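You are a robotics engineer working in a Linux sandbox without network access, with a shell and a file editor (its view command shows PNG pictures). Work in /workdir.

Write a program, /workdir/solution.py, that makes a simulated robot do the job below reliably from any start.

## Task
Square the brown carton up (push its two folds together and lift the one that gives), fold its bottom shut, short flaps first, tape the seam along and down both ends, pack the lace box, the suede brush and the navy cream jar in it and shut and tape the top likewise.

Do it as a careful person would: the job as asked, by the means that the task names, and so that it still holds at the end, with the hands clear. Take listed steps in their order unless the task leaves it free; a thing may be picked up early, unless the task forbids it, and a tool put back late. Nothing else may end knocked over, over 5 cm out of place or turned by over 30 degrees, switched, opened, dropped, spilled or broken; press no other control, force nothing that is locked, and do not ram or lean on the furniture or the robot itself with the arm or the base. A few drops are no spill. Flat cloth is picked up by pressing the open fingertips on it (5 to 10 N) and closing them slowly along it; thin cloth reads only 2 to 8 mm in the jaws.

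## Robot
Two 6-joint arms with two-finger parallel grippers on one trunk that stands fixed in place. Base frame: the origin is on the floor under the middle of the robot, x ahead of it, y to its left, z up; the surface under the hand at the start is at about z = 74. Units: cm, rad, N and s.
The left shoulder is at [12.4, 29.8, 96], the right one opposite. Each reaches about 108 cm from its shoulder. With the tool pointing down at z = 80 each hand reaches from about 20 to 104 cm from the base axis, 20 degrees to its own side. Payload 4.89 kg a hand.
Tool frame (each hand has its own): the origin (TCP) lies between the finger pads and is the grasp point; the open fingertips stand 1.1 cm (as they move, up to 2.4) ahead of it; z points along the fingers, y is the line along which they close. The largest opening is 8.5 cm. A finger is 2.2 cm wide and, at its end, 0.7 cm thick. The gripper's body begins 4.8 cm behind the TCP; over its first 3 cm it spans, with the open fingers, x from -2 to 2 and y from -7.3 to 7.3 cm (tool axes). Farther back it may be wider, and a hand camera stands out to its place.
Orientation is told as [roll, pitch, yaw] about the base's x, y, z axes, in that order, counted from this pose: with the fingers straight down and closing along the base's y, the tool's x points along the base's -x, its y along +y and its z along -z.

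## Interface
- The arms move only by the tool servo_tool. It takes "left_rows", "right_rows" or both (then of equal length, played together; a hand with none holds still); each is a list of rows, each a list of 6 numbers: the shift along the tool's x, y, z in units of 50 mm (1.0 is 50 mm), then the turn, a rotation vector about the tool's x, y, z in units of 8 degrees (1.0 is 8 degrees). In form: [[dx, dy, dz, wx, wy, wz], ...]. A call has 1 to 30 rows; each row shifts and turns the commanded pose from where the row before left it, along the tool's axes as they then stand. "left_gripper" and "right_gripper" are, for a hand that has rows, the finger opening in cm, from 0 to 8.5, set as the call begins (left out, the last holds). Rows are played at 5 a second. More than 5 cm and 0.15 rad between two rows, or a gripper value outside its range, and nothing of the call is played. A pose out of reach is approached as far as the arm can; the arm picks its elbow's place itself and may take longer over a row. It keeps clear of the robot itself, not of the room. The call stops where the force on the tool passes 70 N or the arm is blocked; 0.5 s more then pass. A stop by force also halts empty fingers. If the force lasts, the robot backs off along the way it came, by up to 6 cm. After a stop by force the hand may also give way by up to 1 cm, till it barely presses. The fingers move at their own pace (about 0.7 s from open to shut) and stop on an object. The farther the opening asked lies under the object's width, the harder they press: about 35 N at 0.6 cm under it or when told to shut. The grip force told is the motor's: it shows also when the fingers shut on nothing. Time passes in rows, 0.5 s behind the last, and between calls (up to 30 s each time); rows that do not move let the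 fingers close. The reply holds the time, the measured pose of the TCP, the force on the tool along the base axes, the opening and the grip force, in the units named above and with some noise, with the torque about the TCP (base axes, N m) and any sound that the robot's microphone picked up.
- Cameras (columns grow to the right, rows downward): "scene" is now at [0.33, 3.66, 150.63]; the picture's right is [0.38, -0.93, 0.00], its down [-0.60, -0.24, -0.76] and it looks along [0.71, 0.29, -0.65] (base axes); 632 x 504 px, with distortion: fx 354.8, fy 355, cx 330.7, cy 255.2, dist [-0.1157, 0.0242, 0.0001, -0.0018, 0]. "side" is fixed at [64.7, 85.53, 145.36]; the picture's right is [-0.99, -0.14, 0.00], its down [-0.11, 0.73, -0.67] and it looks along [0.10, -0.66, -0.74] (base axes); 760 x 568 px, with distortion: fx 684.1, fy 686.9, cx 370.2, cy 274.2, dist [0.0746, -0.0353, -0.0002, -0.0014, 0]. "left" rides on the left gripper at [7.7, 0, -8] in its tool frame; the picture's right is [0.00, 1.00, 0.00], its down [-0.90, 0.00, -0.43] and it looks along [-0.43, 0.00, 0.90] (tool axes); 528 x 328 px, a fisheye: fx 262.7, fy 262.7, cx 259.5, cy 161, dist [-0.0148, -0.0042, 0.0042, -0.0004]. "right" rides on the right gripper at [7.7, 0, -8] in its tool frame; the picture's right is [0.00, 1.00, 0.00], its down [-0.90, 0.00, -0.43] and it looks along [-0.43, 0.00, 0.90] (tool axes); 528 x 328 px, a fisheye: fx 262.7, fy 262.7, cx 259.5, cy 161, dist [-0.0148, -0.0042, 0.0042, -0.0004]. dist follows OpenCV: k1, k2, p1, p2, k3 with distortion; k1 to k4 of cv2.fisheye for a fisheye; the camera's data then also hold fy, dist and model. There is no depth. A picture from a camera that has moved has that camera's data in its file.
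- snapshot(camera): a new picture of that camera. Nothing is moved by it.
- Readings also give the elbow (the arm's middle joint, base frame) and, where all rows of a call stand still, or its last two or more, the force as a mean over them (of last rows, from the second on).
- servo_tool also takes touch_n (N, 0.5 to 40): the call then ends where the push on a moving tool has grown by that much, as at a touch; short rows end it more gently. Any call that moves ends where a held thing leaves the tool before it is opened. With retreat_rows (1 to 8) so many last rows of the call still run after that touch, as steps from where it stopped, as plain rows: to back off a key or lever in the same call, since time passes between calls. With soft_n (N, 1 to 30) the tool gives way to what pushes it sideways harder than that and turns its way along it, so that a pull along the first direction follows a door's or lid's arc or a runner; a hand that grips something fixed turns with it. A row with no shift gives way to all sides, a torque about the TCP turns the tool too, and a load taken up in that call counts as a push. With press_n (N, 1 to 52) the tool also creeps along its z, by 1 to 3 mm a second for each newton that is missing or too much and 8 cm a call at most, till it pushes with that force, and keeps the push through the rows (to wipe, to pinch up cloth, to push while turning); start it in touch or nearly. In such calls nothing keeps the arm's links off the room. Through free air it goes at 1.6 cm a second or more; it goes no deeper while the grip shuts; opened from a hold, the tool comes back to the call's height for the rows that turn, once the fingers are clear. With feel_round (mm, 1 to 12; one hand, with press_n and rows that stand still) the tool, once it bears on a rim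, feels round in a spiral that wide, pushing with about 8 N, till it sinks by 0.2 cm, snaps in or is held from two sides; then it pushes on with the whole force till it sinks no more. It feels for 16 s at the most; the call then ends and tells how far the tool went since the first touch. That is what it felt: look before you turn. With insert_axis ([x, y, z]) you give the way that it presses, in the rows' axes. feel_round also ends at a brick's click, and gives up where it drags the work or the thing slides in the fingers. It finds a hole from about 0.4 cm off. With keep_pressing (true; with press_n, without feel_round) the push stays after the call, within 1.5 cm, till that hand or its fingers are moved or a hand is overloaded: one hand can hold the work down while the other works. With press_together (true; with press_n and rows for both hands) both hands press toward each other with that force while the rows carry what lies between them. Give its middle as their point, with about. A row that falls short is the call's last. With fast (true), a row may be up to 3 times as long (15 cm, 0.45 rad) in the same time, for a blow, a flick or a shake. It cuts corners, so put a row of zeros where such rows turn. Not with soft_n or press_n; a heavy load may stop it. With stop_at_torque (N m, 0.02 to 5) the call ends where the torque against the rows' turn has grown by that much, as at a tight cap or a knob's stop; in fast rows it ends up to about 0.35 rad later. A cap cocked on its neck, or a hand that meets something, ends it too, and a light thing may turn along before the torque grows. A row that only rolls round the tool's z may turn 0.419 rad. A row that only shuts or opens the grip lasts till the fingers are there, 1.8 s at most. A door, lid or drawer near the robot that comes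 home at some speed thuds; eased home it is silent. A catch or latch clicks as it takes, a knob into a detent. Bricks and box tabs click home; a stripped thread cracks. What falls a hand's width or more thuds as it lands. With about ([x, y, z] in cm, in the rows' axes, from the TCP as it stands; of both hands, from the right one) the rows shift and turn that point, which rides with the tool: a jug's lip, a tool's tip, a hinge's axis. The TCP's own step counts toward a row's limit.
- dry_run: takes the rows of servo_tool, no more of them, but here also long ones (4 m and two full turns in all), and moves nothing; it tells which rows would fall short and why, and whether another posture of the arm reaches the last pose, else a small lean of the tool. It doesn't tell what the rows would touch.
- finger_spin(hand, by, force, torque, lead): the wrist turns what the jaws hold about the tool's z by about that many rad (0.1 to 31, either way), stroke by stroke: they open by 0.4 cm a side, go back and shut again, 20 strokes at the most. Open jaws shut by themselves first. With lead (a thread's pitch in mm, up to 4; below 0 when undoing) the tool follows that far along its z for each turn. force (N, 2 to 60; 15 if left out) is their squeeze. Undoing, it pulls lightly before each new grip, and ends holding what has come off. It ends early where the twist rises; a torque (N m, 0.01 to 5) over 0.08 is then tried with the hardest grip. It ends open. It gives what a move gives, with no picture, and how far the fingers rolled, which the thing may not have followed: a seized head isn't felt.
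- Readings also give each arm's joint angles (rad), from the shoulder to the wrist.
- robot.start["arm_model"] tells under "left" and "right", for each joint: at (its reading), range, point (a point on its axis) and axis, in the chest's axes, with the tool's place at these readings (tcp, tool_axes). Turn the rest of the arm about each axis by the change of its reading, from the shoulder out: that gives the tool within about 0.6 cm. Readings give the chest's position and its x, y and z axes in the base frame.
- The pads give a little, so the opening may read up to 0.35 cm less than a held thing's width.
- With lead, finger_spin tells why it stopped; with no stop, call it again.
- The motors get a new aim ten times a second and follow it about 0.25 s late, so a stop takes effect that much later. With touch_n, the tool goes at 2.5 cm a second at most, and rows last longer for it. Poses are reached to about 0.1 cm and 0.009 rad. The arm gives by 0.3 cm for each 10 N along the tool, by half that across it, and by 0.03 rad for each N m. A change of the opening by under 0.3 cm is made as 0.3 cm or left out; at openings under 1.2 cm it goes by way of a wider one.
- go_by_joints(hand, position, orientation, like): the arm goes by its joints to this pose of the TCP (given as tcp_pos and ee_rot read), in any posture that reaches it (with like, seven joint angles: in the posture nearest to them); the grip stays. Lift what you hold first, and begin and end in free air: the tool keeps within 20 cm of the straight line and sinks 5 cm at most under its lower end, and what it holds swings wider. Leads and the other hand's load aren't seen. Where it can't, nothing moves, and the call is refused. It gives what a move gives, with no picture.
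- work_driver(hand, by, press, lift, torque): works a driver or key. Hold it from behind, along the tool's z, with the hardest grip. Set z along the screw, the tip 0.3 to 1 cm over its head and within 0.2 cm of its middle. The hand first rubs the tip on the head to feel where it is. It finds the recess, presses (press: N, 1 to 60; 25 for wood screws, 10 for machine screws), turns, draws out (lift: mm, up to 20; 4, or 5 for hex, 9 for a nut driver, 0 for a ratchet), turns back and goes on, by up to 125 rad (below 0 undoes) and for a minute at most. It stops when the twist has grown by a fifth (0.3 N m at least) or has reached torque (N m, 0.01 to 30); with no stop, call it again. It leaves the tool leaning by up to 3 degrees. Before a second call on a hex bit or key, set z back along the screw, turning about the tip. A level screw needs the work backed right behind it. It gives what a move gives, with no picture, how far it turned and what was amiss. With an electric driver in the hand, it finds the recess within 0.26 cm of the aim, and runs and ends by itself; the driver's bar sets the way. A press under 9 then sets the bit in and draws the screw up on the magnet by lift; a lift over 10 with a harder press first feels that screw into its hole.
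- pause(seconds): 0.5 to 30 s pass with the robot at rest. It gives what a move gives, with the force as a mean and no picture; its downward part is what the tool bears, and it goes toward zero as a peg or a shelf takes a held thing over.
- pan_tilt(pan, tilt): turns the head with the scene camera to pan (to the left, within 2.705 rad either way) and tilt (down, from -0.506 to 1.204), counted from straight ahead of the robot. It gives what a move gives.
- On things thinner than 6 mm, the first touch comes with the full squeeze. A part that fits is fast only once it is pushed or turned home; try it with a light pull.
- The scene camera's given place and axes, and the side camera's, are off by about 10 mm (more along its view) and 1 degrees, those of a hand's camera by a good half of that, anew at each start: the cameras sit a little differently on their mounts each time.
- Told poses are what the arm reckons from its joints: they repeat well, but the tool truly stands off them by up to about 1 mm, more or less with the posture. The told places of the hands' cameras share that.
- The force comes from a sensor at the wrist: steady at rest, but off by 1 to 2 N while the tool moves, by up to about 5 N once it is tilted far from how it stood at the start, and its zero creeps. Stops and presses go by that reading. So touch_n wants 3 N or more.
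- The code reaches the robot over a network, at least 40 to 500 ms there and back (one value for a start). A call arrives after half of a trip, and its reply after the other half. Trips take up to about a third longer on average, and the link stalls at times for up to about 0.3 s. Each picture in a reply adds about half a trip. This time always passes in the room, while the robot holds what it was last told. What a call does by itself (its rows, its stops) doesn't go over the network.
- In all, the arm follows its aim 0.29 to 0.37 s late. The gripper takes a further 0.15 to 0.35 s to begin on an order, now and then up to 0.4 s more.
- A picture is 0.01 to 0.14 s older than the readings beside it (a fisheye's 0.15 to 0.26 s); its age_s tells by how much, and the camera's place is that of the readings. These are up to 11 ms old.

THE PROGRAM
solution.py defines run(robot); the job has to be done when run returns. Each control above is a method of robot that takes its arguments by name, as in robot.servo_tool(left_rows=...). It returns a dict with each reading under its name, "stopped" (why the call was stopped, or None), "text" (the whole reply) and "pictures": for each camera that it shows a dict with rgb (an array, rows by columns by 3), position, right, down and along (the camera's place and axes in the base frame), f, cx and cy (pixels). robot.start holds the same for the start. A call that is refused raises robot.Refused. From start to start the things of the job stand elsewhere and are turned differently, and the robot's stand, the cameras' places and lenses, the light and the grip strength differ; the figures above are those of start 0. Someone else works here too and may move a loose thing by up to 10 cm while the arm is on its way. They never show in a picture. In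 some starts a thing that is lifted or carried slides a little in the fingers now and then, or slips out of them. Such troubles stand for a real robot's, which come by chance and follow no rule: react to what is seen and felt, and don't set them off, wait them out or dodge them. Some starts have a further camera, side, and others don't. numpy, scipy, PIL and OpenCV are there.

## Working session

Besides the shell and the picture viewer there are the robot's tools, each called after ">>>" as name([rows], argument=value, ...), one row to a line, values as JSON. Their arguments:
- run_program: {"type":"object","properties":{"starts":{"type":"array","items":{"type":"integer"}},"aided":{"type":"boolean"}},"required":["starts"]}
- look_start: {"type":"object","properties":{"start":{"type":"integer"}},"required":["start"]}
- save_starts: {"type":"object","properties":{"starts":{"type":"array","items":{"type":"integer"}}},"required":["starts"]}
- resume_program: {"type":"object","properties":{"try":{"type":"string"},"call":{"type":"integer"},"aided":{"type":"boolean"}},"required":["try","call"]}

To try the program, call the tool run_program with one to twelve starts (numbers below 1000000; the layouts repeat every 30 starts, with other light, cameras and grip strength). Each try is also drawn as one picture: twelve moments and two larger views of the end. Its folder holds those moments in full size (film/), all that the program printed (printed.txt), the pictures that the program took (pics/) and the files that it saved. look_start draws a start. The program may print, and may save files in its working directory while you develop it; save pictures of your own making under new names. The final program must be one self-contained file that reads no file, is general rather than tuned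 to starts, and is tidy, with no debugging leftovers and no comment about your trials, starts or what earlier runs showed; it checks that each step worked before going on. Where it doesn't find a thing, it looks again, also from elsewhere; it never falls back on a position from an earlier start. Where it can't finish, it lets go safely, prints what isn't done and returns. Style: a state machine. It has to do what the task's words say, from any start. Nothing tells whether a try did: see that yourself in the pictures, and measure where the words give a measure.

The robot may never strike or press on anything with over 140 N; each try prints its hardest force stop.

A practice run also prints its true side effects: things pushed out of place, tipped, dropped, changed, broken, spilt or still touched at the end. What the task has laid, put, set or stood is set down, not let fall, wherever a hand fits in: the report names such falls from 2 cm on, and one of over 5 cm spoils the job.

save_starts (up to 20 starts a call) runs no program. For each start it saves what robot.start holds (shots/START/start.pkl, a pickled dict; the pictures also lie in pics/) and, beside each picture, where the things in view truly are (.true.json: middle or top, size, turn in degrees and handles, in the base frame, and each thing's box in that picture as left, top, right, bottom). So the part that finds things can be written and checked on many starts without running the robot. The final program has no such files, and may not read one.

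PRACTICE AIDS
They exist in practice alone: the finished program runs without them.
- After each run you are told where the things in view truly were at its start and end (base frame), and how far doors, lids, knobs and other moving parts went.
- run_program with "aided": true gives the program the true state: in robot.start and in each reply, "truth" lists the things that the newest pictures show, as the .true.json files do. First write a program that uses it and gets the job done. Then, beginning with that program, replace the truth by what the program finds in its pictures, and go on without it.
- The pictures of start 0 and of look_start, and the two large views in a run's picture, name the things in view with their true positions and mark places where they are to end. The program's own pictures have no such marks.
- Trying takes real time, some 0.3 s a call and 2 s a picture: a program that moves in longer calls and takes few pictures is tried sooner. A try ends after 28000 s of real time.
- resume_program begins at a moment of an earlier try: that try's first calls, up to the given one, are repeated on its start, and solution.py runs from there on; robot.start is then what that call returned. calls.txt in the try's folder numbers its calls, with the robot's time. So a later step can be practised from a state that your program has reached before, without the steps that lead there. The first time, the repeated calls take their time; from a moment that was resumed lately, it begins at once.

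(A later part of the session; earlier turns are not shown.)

View /workdir/tmp/m1.png

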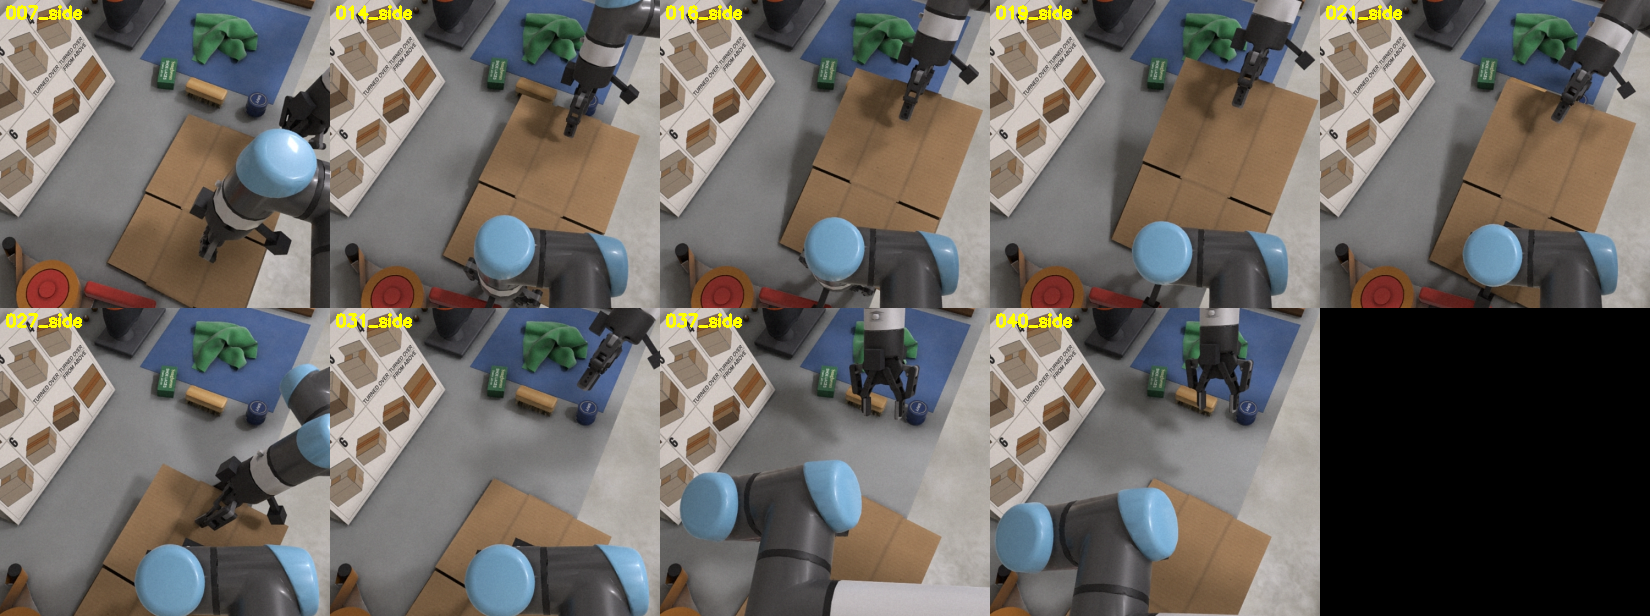

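```bash
cd /workdir; ls; echo ------; cat lib0.py; echo ------; cat st.py
```

```text
cam.py
e1.py
e2.py
e3.py
e4.py
kin.py
lg.sh
lib0.py
log.txt
mont.py
off.py
pics
runs
shots
solution.py
st.py
start0
tmp
v.py
------
import math
import numpy as np
import cv2
from scipy.spatial.transform import Rotation as Rot

DOWN = np.diag([-1.0, 1.0, -1.0])
EX, EY, EZ = np.eye(3)
A = lambda *v: np.array(v, float)

def unit(v):
    v = np.asarray(v, float)
    return v / np.linalg.norm(v)

def rot(axis, deg):
    return Rot.from_rotvec(unit(axis) * math.radians(deg)).as_matrix()

def frame(z, y):
    z = unit(z); y = np.asarray(y, float); y = unit(y - z * (y @ z))
    return np.column_stack([np.cross(y, z), y, z])

def rpy(R):
    return Rot.from_matrix(R @ DOWN.T).as_euler('xyz')

class Bot:
    def __init__(s, robot):
        s.r = robot; s.last = robot.start; s.cmd = {}
        s.truth = {}
        s.note(robot.start)
        for h in ('left', 'right'):
            s.cmd[h] = s.pose(h)
    def note(s, rep):
        s.last = rep
        tr = rep.get('truth')
        if tr:
            if isinstance(tr, dict): tr = tr.get('things', tr)
            for t in tr: s.truth[t['name']] = t
        return rep
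    def pose(s, h):
        return (np.array(s.last[h + '_tcp_pos'], float),
                Rot.from_euler('xyz', s.last[h + '_ee_rot']).as_matrix() @ DOWN)
    def force(s, h):
        return np.array(s.last[h + '_contact_force'], float)
    def show(s, tag=''):
        L = s.last
        print(f"[{tag}] t={L['clock']} stop={L['stopped']}")
        for h in ('left', 'right'):
            print('    ', h[0], L[h + '_tcp_pos'], L[h + '_ee_rot'], 'F', L[h + '_contact_force'], 'T', L[h + '_torque'], 'o', L[h + '_opening'], L[h + '_grasp_force'], 'q', np.round(L[h + '_joint angles'], 2).tolist())
    def play(s, paths, grip=None, **kw):
        n = max(len(p) for p in paths.values())
        for k0 in range(0, n, 30):
            args = {}
            for h, path in paths.items():
                p, R = s.cmd[h]; rows = []
                for k in range(k0, min(n, k0 + 30)):
                    p1, R1 = path[min(k, len(path) - 1)]
                    rows.append([*(R.T @ (p1 - p) / 5), *(Rot.from_matrix(R.T @ R1).as_rotvec() / math.radians(8))])
                    p, R = p1, R1
                args[h + '_rows'] = [[float(x) for x in r] for r in rows]
                s.cmd[h] = (p, R)
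                if grip and h in grip: args[h + '_gripper'] = float(grip[h])
            rep = s.note(s.r.servo_tool(**args, **kw))
            if rep['stopped']:
                for h in paths: s.cmd[h] = s.pose(h)
                return rep
        return rep
    def move(s, left=None, right=None, step=4.0, turn=7.5, grip=None, hold=0, **kw):
        goals = {h: g for h, g in (('left', left), ('right', right)) if g is not None}
        goals = {h: (g if isinstance(g, list) else [g]) for h, g in goals.items()}
        cur = {h: s.cmd[h] for h in goals}; paths = {h: [] for h in goals}
        for i in range(max(len(g) for g in goals.values())):
            seg = {}; n = 1
            for h, g in goals.items():
                p1, R1 = g[min(i, len(g) - 1)]
                p0, R0 = cur[h]
                if R1 is None: R1 = R0
                p1 = np.asarray(p1, float)
                w = Rot.from_matrix(R1 @ R0.T).as_rotvec()
                n = max(n, math.ceil(np.linalg.norm(p1 - p0) / step - 1e-6), math.ceil(math.degrees(np.linalg.norm(w)) / turn - 1e-6))
                seg[h] = (p0, R0, p1, w); cur[h] = (p1, R1)
            for h, (p0, R0, p1, w) in seg.items():
                for k in range(1, n + 1):
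                    paths[h].append((p0 + (p1 - p0) * k / n, Rot.from_rotvec(w * k / n).as_matrix() @ R0))
        for h in paths: paths[h] += [paths[h][-1]] * hold
        return s.play(paths, grip, **kw)
    def grip(s, n=1, **g):
        return s.play({h: [s.cmd[h]] * n for h in g}, g)
    def snap(s, cam):
        rep = s.r.snapshot(camera=cam)
        tr = rep.get('truth')
        if tr:
            if isinstance(tr, dict): tr = tr.get('things', tr)
            for t in tr: s.truth[t['name']] = t
        return rep['pictures'][cam]

CAM_AT = A(7.7, 0, -8)
CAM_AX = np.column_stack([A(0, 1, 0), unit([-0.9024, 0, -0.4309]), unit([-0.4309, 0, 0.9024])])
def look_pose(eye, target, right):
    """Tool pose that puts the hand camera at eye, looking at target."""
    al = unit(np.asarray(target, float) - eye); right = np.asarray(right, float)
    right = unit(right - al * (right @ al))
    R = np.column_stack([right, np.cross(al, right), al]) @ CAM_AX.T
    return np.asarray(eye, float) - R @ CAM_AT, R

import builtins
_LOG = open('log.txt', 'w')
def print(*a):
    builtins.print(*a, file=_LOG); _LOG.flush()
np.set_printoptions(precision=2, suppress=True, linewidth=200)

STD=('clock','left_','right_','chest','head pan','left joints','right joints')
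def extra(rep): return [l[:260] for l in rep['text'].split('\n') if not l.startswith(STD) and l.strip()]
def one(b,tag,h='left'):
    L=b.last
    for hh in ([h] if h!='both' else ['left','right']):
        print(tag,hh[0],L['clock'],L[hh+'_tcp_pos'],'F',L[hh+'_contact_force'],'T',L[hh+'_torque'],L[hh+'_opening'],'dev',b.pose(hh)[0]-b.cmd[hh][0],*(extra(L) if hh==h or hh=='right' else []))
def joints(b,h): return np.array(b.last[h+'_joint angles'])[[0,1,3,4,5,6]]
def jpath(b,h,q1,step=4.0,turn=7.5):
    arm=Arm(START(b),h); q0=joints(b,h)
    for n in range(2,400):
        P=[arm.fk(q0+(q1-q0)*k/n)[:2] for k in range(n+1)]
        if all(np.linalg.norm(a[0]-c[0])<step and np.degrees(Rot.from_matrix(a[1].T@c[1]).magnitude())<turn for a,c in zip(P,P[1:])): return P[1:]
def jmove(b,h,pose,seed,**kw):
    q,e=Arm(START(b),h).ik(pose[0],pose[1],seed)
    if e>0.3: print('IK ERR',h,pose[0],e,q)
    b.play({h:jpath(b,h,q)},**kw)
    return b.move(**{h:pose})
def tr(b,*names):
    for n,t in b.truth.items():
        if any(k in n for k in names):
            print('   ',n.replace('brown carton','bc'),{k:v for k,v in t.items() if k in('centre','top','yaw','tilt','now','axis','pivot')})

def START(b):
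    import pickle
    return b.r.start if 'arm_model' in b.r.start else pickle.load(open('/workdir/shots/3/start.pkl','rb'))
def ang(b,*cams):
    for c in cams: b.snap(c)
    print('   ANG',{n.replace('brown carton ',''):t['now'] for n,t in b.truth.items() if 'now' in t}, b.truth.get('brown carton inside'))
------
TZ=74.0
def ahead(o): return float(np.interp(o,[0,3,6,8.5],[2.4,2.35,1.9,1.1]))
SIDE={'left':1,'right':-1}
def edge_hand(h,point,tilt,pitch=0,o=6.0,G=np.eye(3),corner=-1):
    """Fingers side by side along x, camera outward; the tips' inner (-1) or outer (+1) edge is at point."""
    s=SIDE[h]
    R=G@rot(EY,pitch)@rot(EX,-s*tilt)@rot(EZ,-s*90)@DOWN
    return (np.asarray(point)-R@A(corner*1.1,0,ahead(o)),R)
def drag(b,c0,yaw0,c1):
    pts={'left':A(-3,12,0),'right':A(-8,-12,0)}
    R={'left':rot(EY,-10)@DOWN,'right':rot(EZ,40)@rot(EY,-25)@DOWN}
    def at(c,yaw,dz):
        G=rot(EZ,yaw)
        return {h:(A(*c,TZ+1.2+dz)+G@pts[h]-R[h]@A(0.5,0,2.4),G@R[h]) for h in pts}
    b.move(**{h:[at(c0,yaw0,12)[h],at(c0,yaw0,1.5)[h]] for h in pts},grip={'left':0,'right':0})
    b.move(**at(c0,yaw0,-0.3),step=0.6,hold=2); one(b,'press','both')
    b.move(**at(c1,0,-0.3),step=1.2,turn=3,hold=2); one(b,'dragged','both')
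    b.move(**at(c1,0,10))
def square(b,c,shift):
    X=c[0]; yA=c[1]+20.5; yB=c[1]-20.5; t=12
    def jaw(p,roll,pit):
        R=rot(EX,roll)@rot(EY,-pit)@DOWN
        return (np.asarray(p)-R@A(0,-4.25,1.1),R)
    b.move(left=[edge_hand('left',A(X,yA+0.6,z),0) for z in (88,78)],right=[jaw(A(X,yB-0.8,z),t,0) for z in (88,78)],grip={'left':6,'right':8.5})
    b.move(left=edge_hand('left',A(X,yA+0.6,74.25),0),right=jaw(A(X,yB-0.8,74.4),t,0),step=1)
    b.move(left=edge_hand('left',A(X,yA-0.1,74.25),0),right=jaw(A(X,yB+0.4,74.4),t,0),step=0.5,hold=2); one(b,'push','both')
    def corner(th,P,pre,roll,pit):
        # both fingertips touch their walls
        a=math.radians(th); e=A(0,-math.cos(a),math.sin(a)); n=A(0,-math.sin(a),-math.cos(a))
        R=rot(EX,roll)@rot(EY,-pit)@DOWN
        B=P+17*e+0.35*n
        low=R@A(1.1*np.sign(pit),-4.25,1.1); up=R@A(1.1*np.sign(pit),4.25,1.1)
        M=np.array([n,EZ,EX]); rhs=A(n@(B-low),P[2]+17*e[2]+0.35-up[2],P[0]-low[0])
        return (np.linalg.solve(M,rhs)-e*pre,R)
    def phase1(th):
        k=min(1,th/80); sh=shift*k; a=math.radians(th)
        P=A(X,yA-24-sh,74.3); e=A(0,-math.cos(a),math.sin(a)); n=A(0,-math.sin(a),-math.cos(a))
        return edge_hand('left',A(X,yA-0.1-sh,74.25+0.9*k),22*k),jaw(P+(16.6-min(th,40)/40*0.3)*e+0.1*EZ,t+k*33,0)
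    for ths in ((5,10,15,20),(25,30,35,40),(45,50,55,60)):
        b.move(left=[phase1(th)[0] for th in ths],right=[phase1(th)[1] for th in ths],step=1.5,hold=2); one(b,ths[-1],'both'); ang(b,'side')
    P=A(X,yA-24-shift,74.3)
    b.move(left=phase1(80)[0],right=corner(82,P,0.2,47,10),step=1,hold=2); one(b,82,'both'); ang(b,'side')
    b.move(right=corner(88,P,0.4,46,12),step=1,hold=2); one(b,88,'both')
    p,R=b.cmd['left']; b.move(left=[(p+A(0,2.5,2.5),R),(p+A(-6,12,24),R)]); one(b,'away','right')
    def over(th,pre): return corner(th,P,pre,(180-th)/2,min(30,12+(th-88)*0.5))
    b.move(right=[over(th,0.4) for th in range(92,158,5)],step=1.5,hold=2); one(b,157,'right'); ang(b,'side')
    b.move(right=[over(th,0.3) for th in range(152,91,-5)],step=1.5,hold=2); one(b,92,'right')
    p,R=b.cmd['right']; b.move(right=[(p+A(0,-2,1.5),R),(p+A(0,-8,6),R)],step=1.5); ang(b,'side')
def turn(b,c0,c1,off,p0=-70):
    """Two hands press the end walls and tip the near face up. c0, c1: body centre before and after."""
    def at(c,a,gap):
        G=rot(EY,a)
        return {h:edge_hand(h,c+G@(off+A(0,SIDE[h]*(12.3+gap),0)),30,p0,6,G) for h in SIDE}
    up=A(0,0,14)
    b.move(**{h:[at(c0+up,0,3)[h],at(c0,0,2.5)[h]] for h in SIDE},grip={'left':6,'right':6})
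    b.move(**at(c0,0,-0.35),step=0.7,hold=2); one(b,'squeeze','both')
    path=[]
    for a in range(0,91,6):
        r=math.radians(a); c=c0+(c1-c0)*a/90
        h0,h1=c0[2]-TZ,c1[2]-TZ
        c[2]=TZ+1.5+h0*math.cos(r)+h1*math.sin(r)
        path.append(at(c,a,-0.35))
    b.move(**{h:[p[h] for p in path] for h in SIDE},step=2.5,hold=2); one(b,'turned','both'); b.snap('side')
    b.move(**at(c1,90,-0.35),step=0.5,hold=2); one(b,'down','both')
    b.move(**{h:[at(c1,90,3)[h]] for h in SIDE},step=1)
```

```bash
cd /workdir; cat e2.py; echo -----; cat e4.py; echo ------; cat e1.py; echo -----; cat kin.py; echo ----; cat cam.py; echo ----; cat v.py; echo ----; cat off.py
```

```text
def tipdown(tip,R,open_=8.5,side=0,ahead=1.1):
    return (np.asarray(tip)-R@A(0,side*open_/2,ahead),R)
def run(robot):
    b = Bot(robot)
    for o,t in ((8.5,0),(6,0),(3,0),(0,0),(0,30),(8.5,30)):
        R=rot(EY,-0)@rot(EX,t)@DOWN
        b.move(right=(A(68,-22,81),R),grip={'right':o},hold=4)
        b.move(right=(A(68,-22,74),R),touch_n=5,step=0.4); one(b,(o,t),'right')
    b.move(right=(A(68,-15,90),DOWN))
    X=82.3
    RLh=rot(EZ,-90)@DOWN
    t=25
    RRh=rot(EX,t)@DOWN
    tipB=A(X,5.8,75.1)
    b.move(left=[(A(X,49.6,95),RLh),(A(X,49.6,78),RLh)],right=[tipdown(tipB+A(0,0,15),RRh,side=-1),tipdown(tipB+A(0,0,3),RRh,side=-1)],grip={'left':6,'right':8.5})
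    b.move(left=(A(X,49.6,76.1),RLh),right=tipdown(tipB,RRh,side=-1),step=1)
    b.move(right=tipdown(A(X,8.2,75.1),RRh,side=-1),step=1,hold=3); one(b,'push','both')
    def both(th,sh):
        r=15.7; a=math.radians(th); pit=min(th,60)/60*25
        R=rot(EY,-pit)@rot(EX,t+min(th,90)/90*20)@DOWN
        RL_=rot(EX,-22*min(1,th/80))@RLh
        return tipdown(A(X,49.6-sh,74.25+0.4*min(1,th/80)),RL_,ahead=1.85),tipdown(A(X,24-sh-r*math.cos(a),75.1+(r-0.6)*math.sin(a)),R,side=-1)
    for th in (10,30,45,60,70):
        l,r=both(th,th/70*9)
        b.move(left=l,right=r,step=1,hold=3); one(b,th,'both')
        if th in(30,70): ang(b,'side')
    # corner-in-jaws: TCP follows the corner
    P=A(X,24.5-9,74.3)
    def corner(th,pre):
        a=math.radians(th); c=P+A(0,-17*math.cos(a),17*math.sin(a))
        R=rot(EY,-25)@rot(EX,90-th/2)@DOWN
        depth=4.25/math.tan(a/2)
        return (c+R[:,2]*(depth-1.7)-A(0,-math.cos(a),math.sin(a))*pre,R)
    for th in (80,90):
        b.move(right=corner(th,0.0),step=1,hold=3); one(b,th,'both'); ang(b,'side')
    b.move(right=corner(90,0.4),step=1,hold=3); one(b,th,'both')
    p,R=b.cmd['left']; b.move(left=[(p+A(0,3,3),R),(A(60,55,100),R)]); one(b,'away','right'); ang(b,'side')
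    for mx in (130,145,160):
        b.move(right=[corner(th,0.4) for th in range(95,mx+1,5)],step=1.5,hold=3); one(b,mx,'right'); ang(b,'side')
        b.move(right=[corner(th,0.3) for th in range(mx,94,-5)],step=1.5,hold=3); one(b,95,'right')
        b.move(right=[corner(th,-1) for th in range(95,64,-5)],step=1.5,hold=3); one(b,65,'right'); ang(b,'side')
        b.move(right=[corner(th,-1) for th in range(65,91,5)]+[corner(90,0.4)],step=1.5,hold=3); one(b,90,'right'); 
-----
def run(robot):
    b = Bot(robot)
    drag(b,(82.3,27.5),0,(71,29)); ang(b,'side')
    square(b,(71,29),10)
    c0=A(71,27.5,82.8); c1=A(74.5,27.5,87.6)
    turn(b,c0,c1,A(0,0,1.5)); b.snap('side'); b.snap('scene'); tr(b,'carton')
------
TAU=45; GX=-8.5
RL=A(14.15-GX,-3.25,0)
GT=rot(EY,-TAU)@DOWN@rot(EZ,180)
def gunpose(P,beta,u=EY):
    g=-EZ*math.cos(math.radians(beta))-u*math.sin(math.radians(beta)); n=np.cross(EZ,u)
    Gf=np.column_stack([g,np.cross(n,g),n])
    return (np.asarray(P)-Gf@RL, Gf@GT)
def roller(b):
    p,R=b.cmd['left']; return p+R@GT.T@RL
def run(robot):
    b = Bot(robot)
    G=rot(EZ,10); c=A(87.2,57.4,76.9)
    hp=c+G@A(GX,-1.8,0)
    R=G@GT
    jmove(b,'left',(hp+A(0,0,14),R),A(-.3,.5,1.8,3,1.7,2.7),grip={'left':6}); b.show('above')
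    b.move(left=(hp,R),step=2); one(b,'at')
    b.grip(left=0); one(b,'g'); b.snap('left')
    b.move(left=(hp+A(0,0,25),R),step=3); one(b,'l'); b.snap('left')
    RR=rot(EZ,45)@rot(EY,-35)@DOWN
    jmove(b,'left',gunpose(A(82,20,86),0),A(.1,.5,1.5,2.8,1.57,0)); b.show('pre')
    b.move(right=(A(72,11,82),RR),grip={'right':0},hold=3); b.show('pre'); b.snap('left')
    b.move(right=(A(72,11,76.4),RR),step=1,hold=3); one(b,'hold','right')
    for be in (10,45):
        y0=18 if be==10 else 30
        b.move(left=gunpose(A(82,y0,80),be),hold=3); one(b,'above')
        for z in (76.5,76.1,75.7):
            b.move(left=gunpose(A(82,y0,z),be),step=1,hold=5); one(b,z)
        for y in (2,5,10):
            b.move(left=gunpose(A(82,y0+y,z),be),step=1,hold=3); one(b,y)
        b.snap('left')
        b.move(left=gunpose(A(82,y0+12,z+3),be),step=1,hold=3); one(b,'up'); b.snap('left');b.snap('side')
    for be in (0,-15,-25,-35,-45,-55):
        b.move(left=gunpose(A(82,42,z+8),be),step=2,hold=3); one(b,be)
        if be in(-25,-55): b.snap('left')
    b.move(left=gunpose(A(82,46,z+10),-55),step=1,hold=3); one(b,'pull');b.snap('side');b.snap('left')
-----
class Arm:
    """Forward and inverse kinematics from the robot's arm model."""
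    JOINTS = [0, 1, 3, 4, 5, 6]
    def __init__(s, start, hand):
        m = start['arm_model'][hand]; J = s.JOINTS
        s.q0 = np.array(m['at'])[J]; s.lim = np.array(m['range'])[J]
        s.pt = np.array(m['point'])[J] + np.array(start['chest position'])
        s.ax = np.array([unit(a) for a in np.array(m['axis'])[J]])
        s.tcp = np.array(m['tcp']) + np.array(start['chest position'])
        u, _, vt = np.linalg.svd(np.array(m['tool_axes']).T); s.R = u @ vt
    def fk(s, q):
        R = np.eye(3); t = np.zeros(3); P = []; W = []
        for i in range(6):
            P.append(R @ s.pt[i] + t); W.append(R @ s.ax[i])
            Ri = cv2.Rodrigues(s.ax[i] * (q[i] - s.q0[i]))[0]
            t = t + R @ (s.pt[i] - Ri @ s.pt[i]); R = R @ Ri
        return R @ s.tcp + t, R @ s.R, np.array(P), np.array(W)
    def ik(s, p, R, q):
        q = np.array(q, float)
        for _ in range(40):
            p0, R0, P, W = s.fk(q)
            e = np.r_[p - p0, 30 * cv2.Rodrigues(R @ R0.T)[0].ravel()]
            if np.linalg.norm(e) < 0.02: break
            J = np.vstack([np.cross(W, p0 - P).T, 30 * W.T])
            d = np.linalg.solve(J.T @ J + 1.0 * np.eye(6), J.T @ e)
            q = np.clip(q + d * min(1, 0.4 / np.abs(d).max()), s.lim[:, 0], s.lim[:, 1])
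        return q, np.linalg.norm(e)
----
class View:
    """A picture with its camera model."""
    def __init__(s, pic):
        s.rgb = np.asarray(pic['rgb']); s.pos = np.array(pic['position'], float)
        u, _, vt = np.linalg.svd(np.column_stack([pic['right'], pic['down'], pic['along']]).astype(float))
        s.R = u @ vt
        s.f = A(pic['f'], pic.get('fy', pic['f'])); s.c = A(pic['cx'], pic['cy'])
        s.k = np.array(pic.get('dist', np.zeros(5)), float); s.fish = pic.get('model') == 'fisheye'
    def project(s, P):
        X = (np.asarray(P, float) - s.pos) @ s.R; k = s.k
        if s.fish:
            r = np.hypot(X[..., 0], X[..., 1]) + 1e-9; t = np.arctan2(r, X[..., 2]); t2 = t * t
            d = X[..., :2] * (t * (1 + t2 * (k[0] + t2 * (k[1] + t2 * (k[2] + t2 * k[3])))) / r)[..., None]
            bad = t > 1.3
        else:
            z = np.maximum(X[..., 2], 1e-6); x = X[..., 0] / z; y = X[..., 1] / z; r2 = x * x + y * y
            g = 1 + r2 * (k[0] + r2 * (k[1] + r2 * k[4]))
            d = np.stack([x * g + 2 * k[2] * x * y + k[3] * (r2 + 2 * x * x), y * g + k[2] * (r2 + 2 * y * y) + 2 * k[3] * x * y], -1)
            bad = r2 > 2.2
        return np.where(bad[..., None], -1e3, d * s.f + s.c)
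    def rays(s, uv):
        uv = np.asarray(uv, float); K = np.array([[s.f[0], 0, s.c[0]], [0, s.f[1], s.c[1]], [0, 0, 1]])
        pts = uv.reshape(-1, 1, 2)
        n = (cv2.fisheye.undistortPoints(pts, K, s.k[:4]) if s.fish else cv2.undistortPoints(pts, K, s.k)).reshape(-1, 2)
        d = np.c_[n, np.ones(len(n))] @ s.R.T
        return (d / np.linalg.norm(d, axis=1, keepdims=True)).reshape(uv.shape[:-1] + (3,))
    def on_plane(s, uv, z):
        d = s.rays(uv)
        return s.pos + d * ((z - s.pos[2]) / d[..., 2])[..., None]
    def sample(s, P):
        uv = s.project(P).astype(np.float32)
        return cv2.remap(s.rgb, uv[..., 0], uv[..., 1], cv2.INTER_LINEAR, borderValue=0)
----
# usage: v.py cam cols scale [x0 y0 x1 y1] [sel=a:b or i,j,k] [run=dir]
import sys,glob,cv2,os
from mont import mont
a=[x for x in sys.argv[1:] if '=' not in x]; o=dict(x.split('=') for x in sys.argv[1:] if '=' in x)
run=sorted(glob.glob('/workdir/runs/%s*'%o.get('run','')))[-1]
fs=sorted(glob.glob(f'{run}/pics/*_{a[0]}.png')) if a[0]!='film' else sorted(glob.glob(f'{run}/film/*'))
fs=[f for f in fs if '/000_' not in f or 'all' in o or a[0]=='film']
if 'sel' in o:
    s=o['sel']
    fs=fs[slice(*[int(x) if x else None for x in s.split(':')])] if ':' in s else [fs[int(i)] for i in s.split(',')]
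ims=[cv2.imread(f) for f in fs]
if len(a)>3:
    x0,y0,x1,y1=map(int,a[3:7]); ims=[i[y0:y1,x0:x1] for i in ims]
sc=float(a[2]); ims=[cv2.resize(i,None,fx=sc,fy=sc,interpolation=cv2.INTER_AREA if sc<1 else cv2.INTER_CUBIC) for i in ims]
mont(ims,int(a[1]),'/workdir/tmp/%s.png'%o.get('out','m1'),1,[os.path.basename(f)[:-4] for f in fs]); print(run,len(fs))
----
import pickle,sys
exec(open('/workdir/lib0.py').read()); exec(open('/workdir/kin.py').read())
np.set_printoptions(precision=2,suppress=True,linewidth=160)
S=pickle.load(open('/workdir/shots/3/start.pkl','rb'))
ARM={h:Arm(S,h) for h in('left','right')}
def reach(h,p,R,q=None,verbose=True):
    a=ARM[h]; q=a.q0.copy() if q is None else q
    p0,R0,_,_=a.fk(q); w=Rot.from_matrix(R@R0.T).as_rotvec()
    for k in range(1,11):
        q,e=a.ik(p0+(np.asarray(p)-p0)*k/10,Rot.from_rotvec(w*k/10).as_matrix()@R0,q)
    P=a.fk(q)[2]
    if verbose: print(h,np.round(p,1),'err %.2f'%e,'q',q,'elbow',P[2],'w1',P[3],'w2',P[4],'w3',P[5])
    return q,e
exec(open('/workdir/cam.py').read())
import json,glob
from mont import mont
def load(f):
    f=f.replace('.png','').replace('.json','')
    d=json.load(open(f+'.json')); d['rgb']=cv2.imread(f+'.png')[...,::-1].copy(); return View(d)
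def ortho(v,o,ex,ey,xr,yr,res=0.05,grid=5):
    xs=np.arange(xr[0],xr[1],res); ys=np.arange(yr[1],yr[0],-res)
    P=np.asarray(o,float)+xs[None,:,None]*np.asarray(ex)+ys[:,None,None]*np.asarray(ey)
    im=v.sample(P)[...,::-1].copy()
    if grid:
        for x in np.arange(np.ceil(xr[0]/grid)*grid,xr[1],grid):
            c=int((x-xr[0])/res); im[::4,c]=(255,255,0); cv2.putText(im,'%g'%x,(c+2,im.shape[0]-4),0,0.4,(255,255,0))
        for y in np.arange(np.ceil(yr[0]/grid)*grid,yr[1],grid):
            c=min(int((yr[1]-y)/res),im.shape[0]-1); im[c,::4]=(255,255,0); cv2.putText(im,'%g'%y,(2,c-2),0,0.4,(255,255,0))
    return im
```

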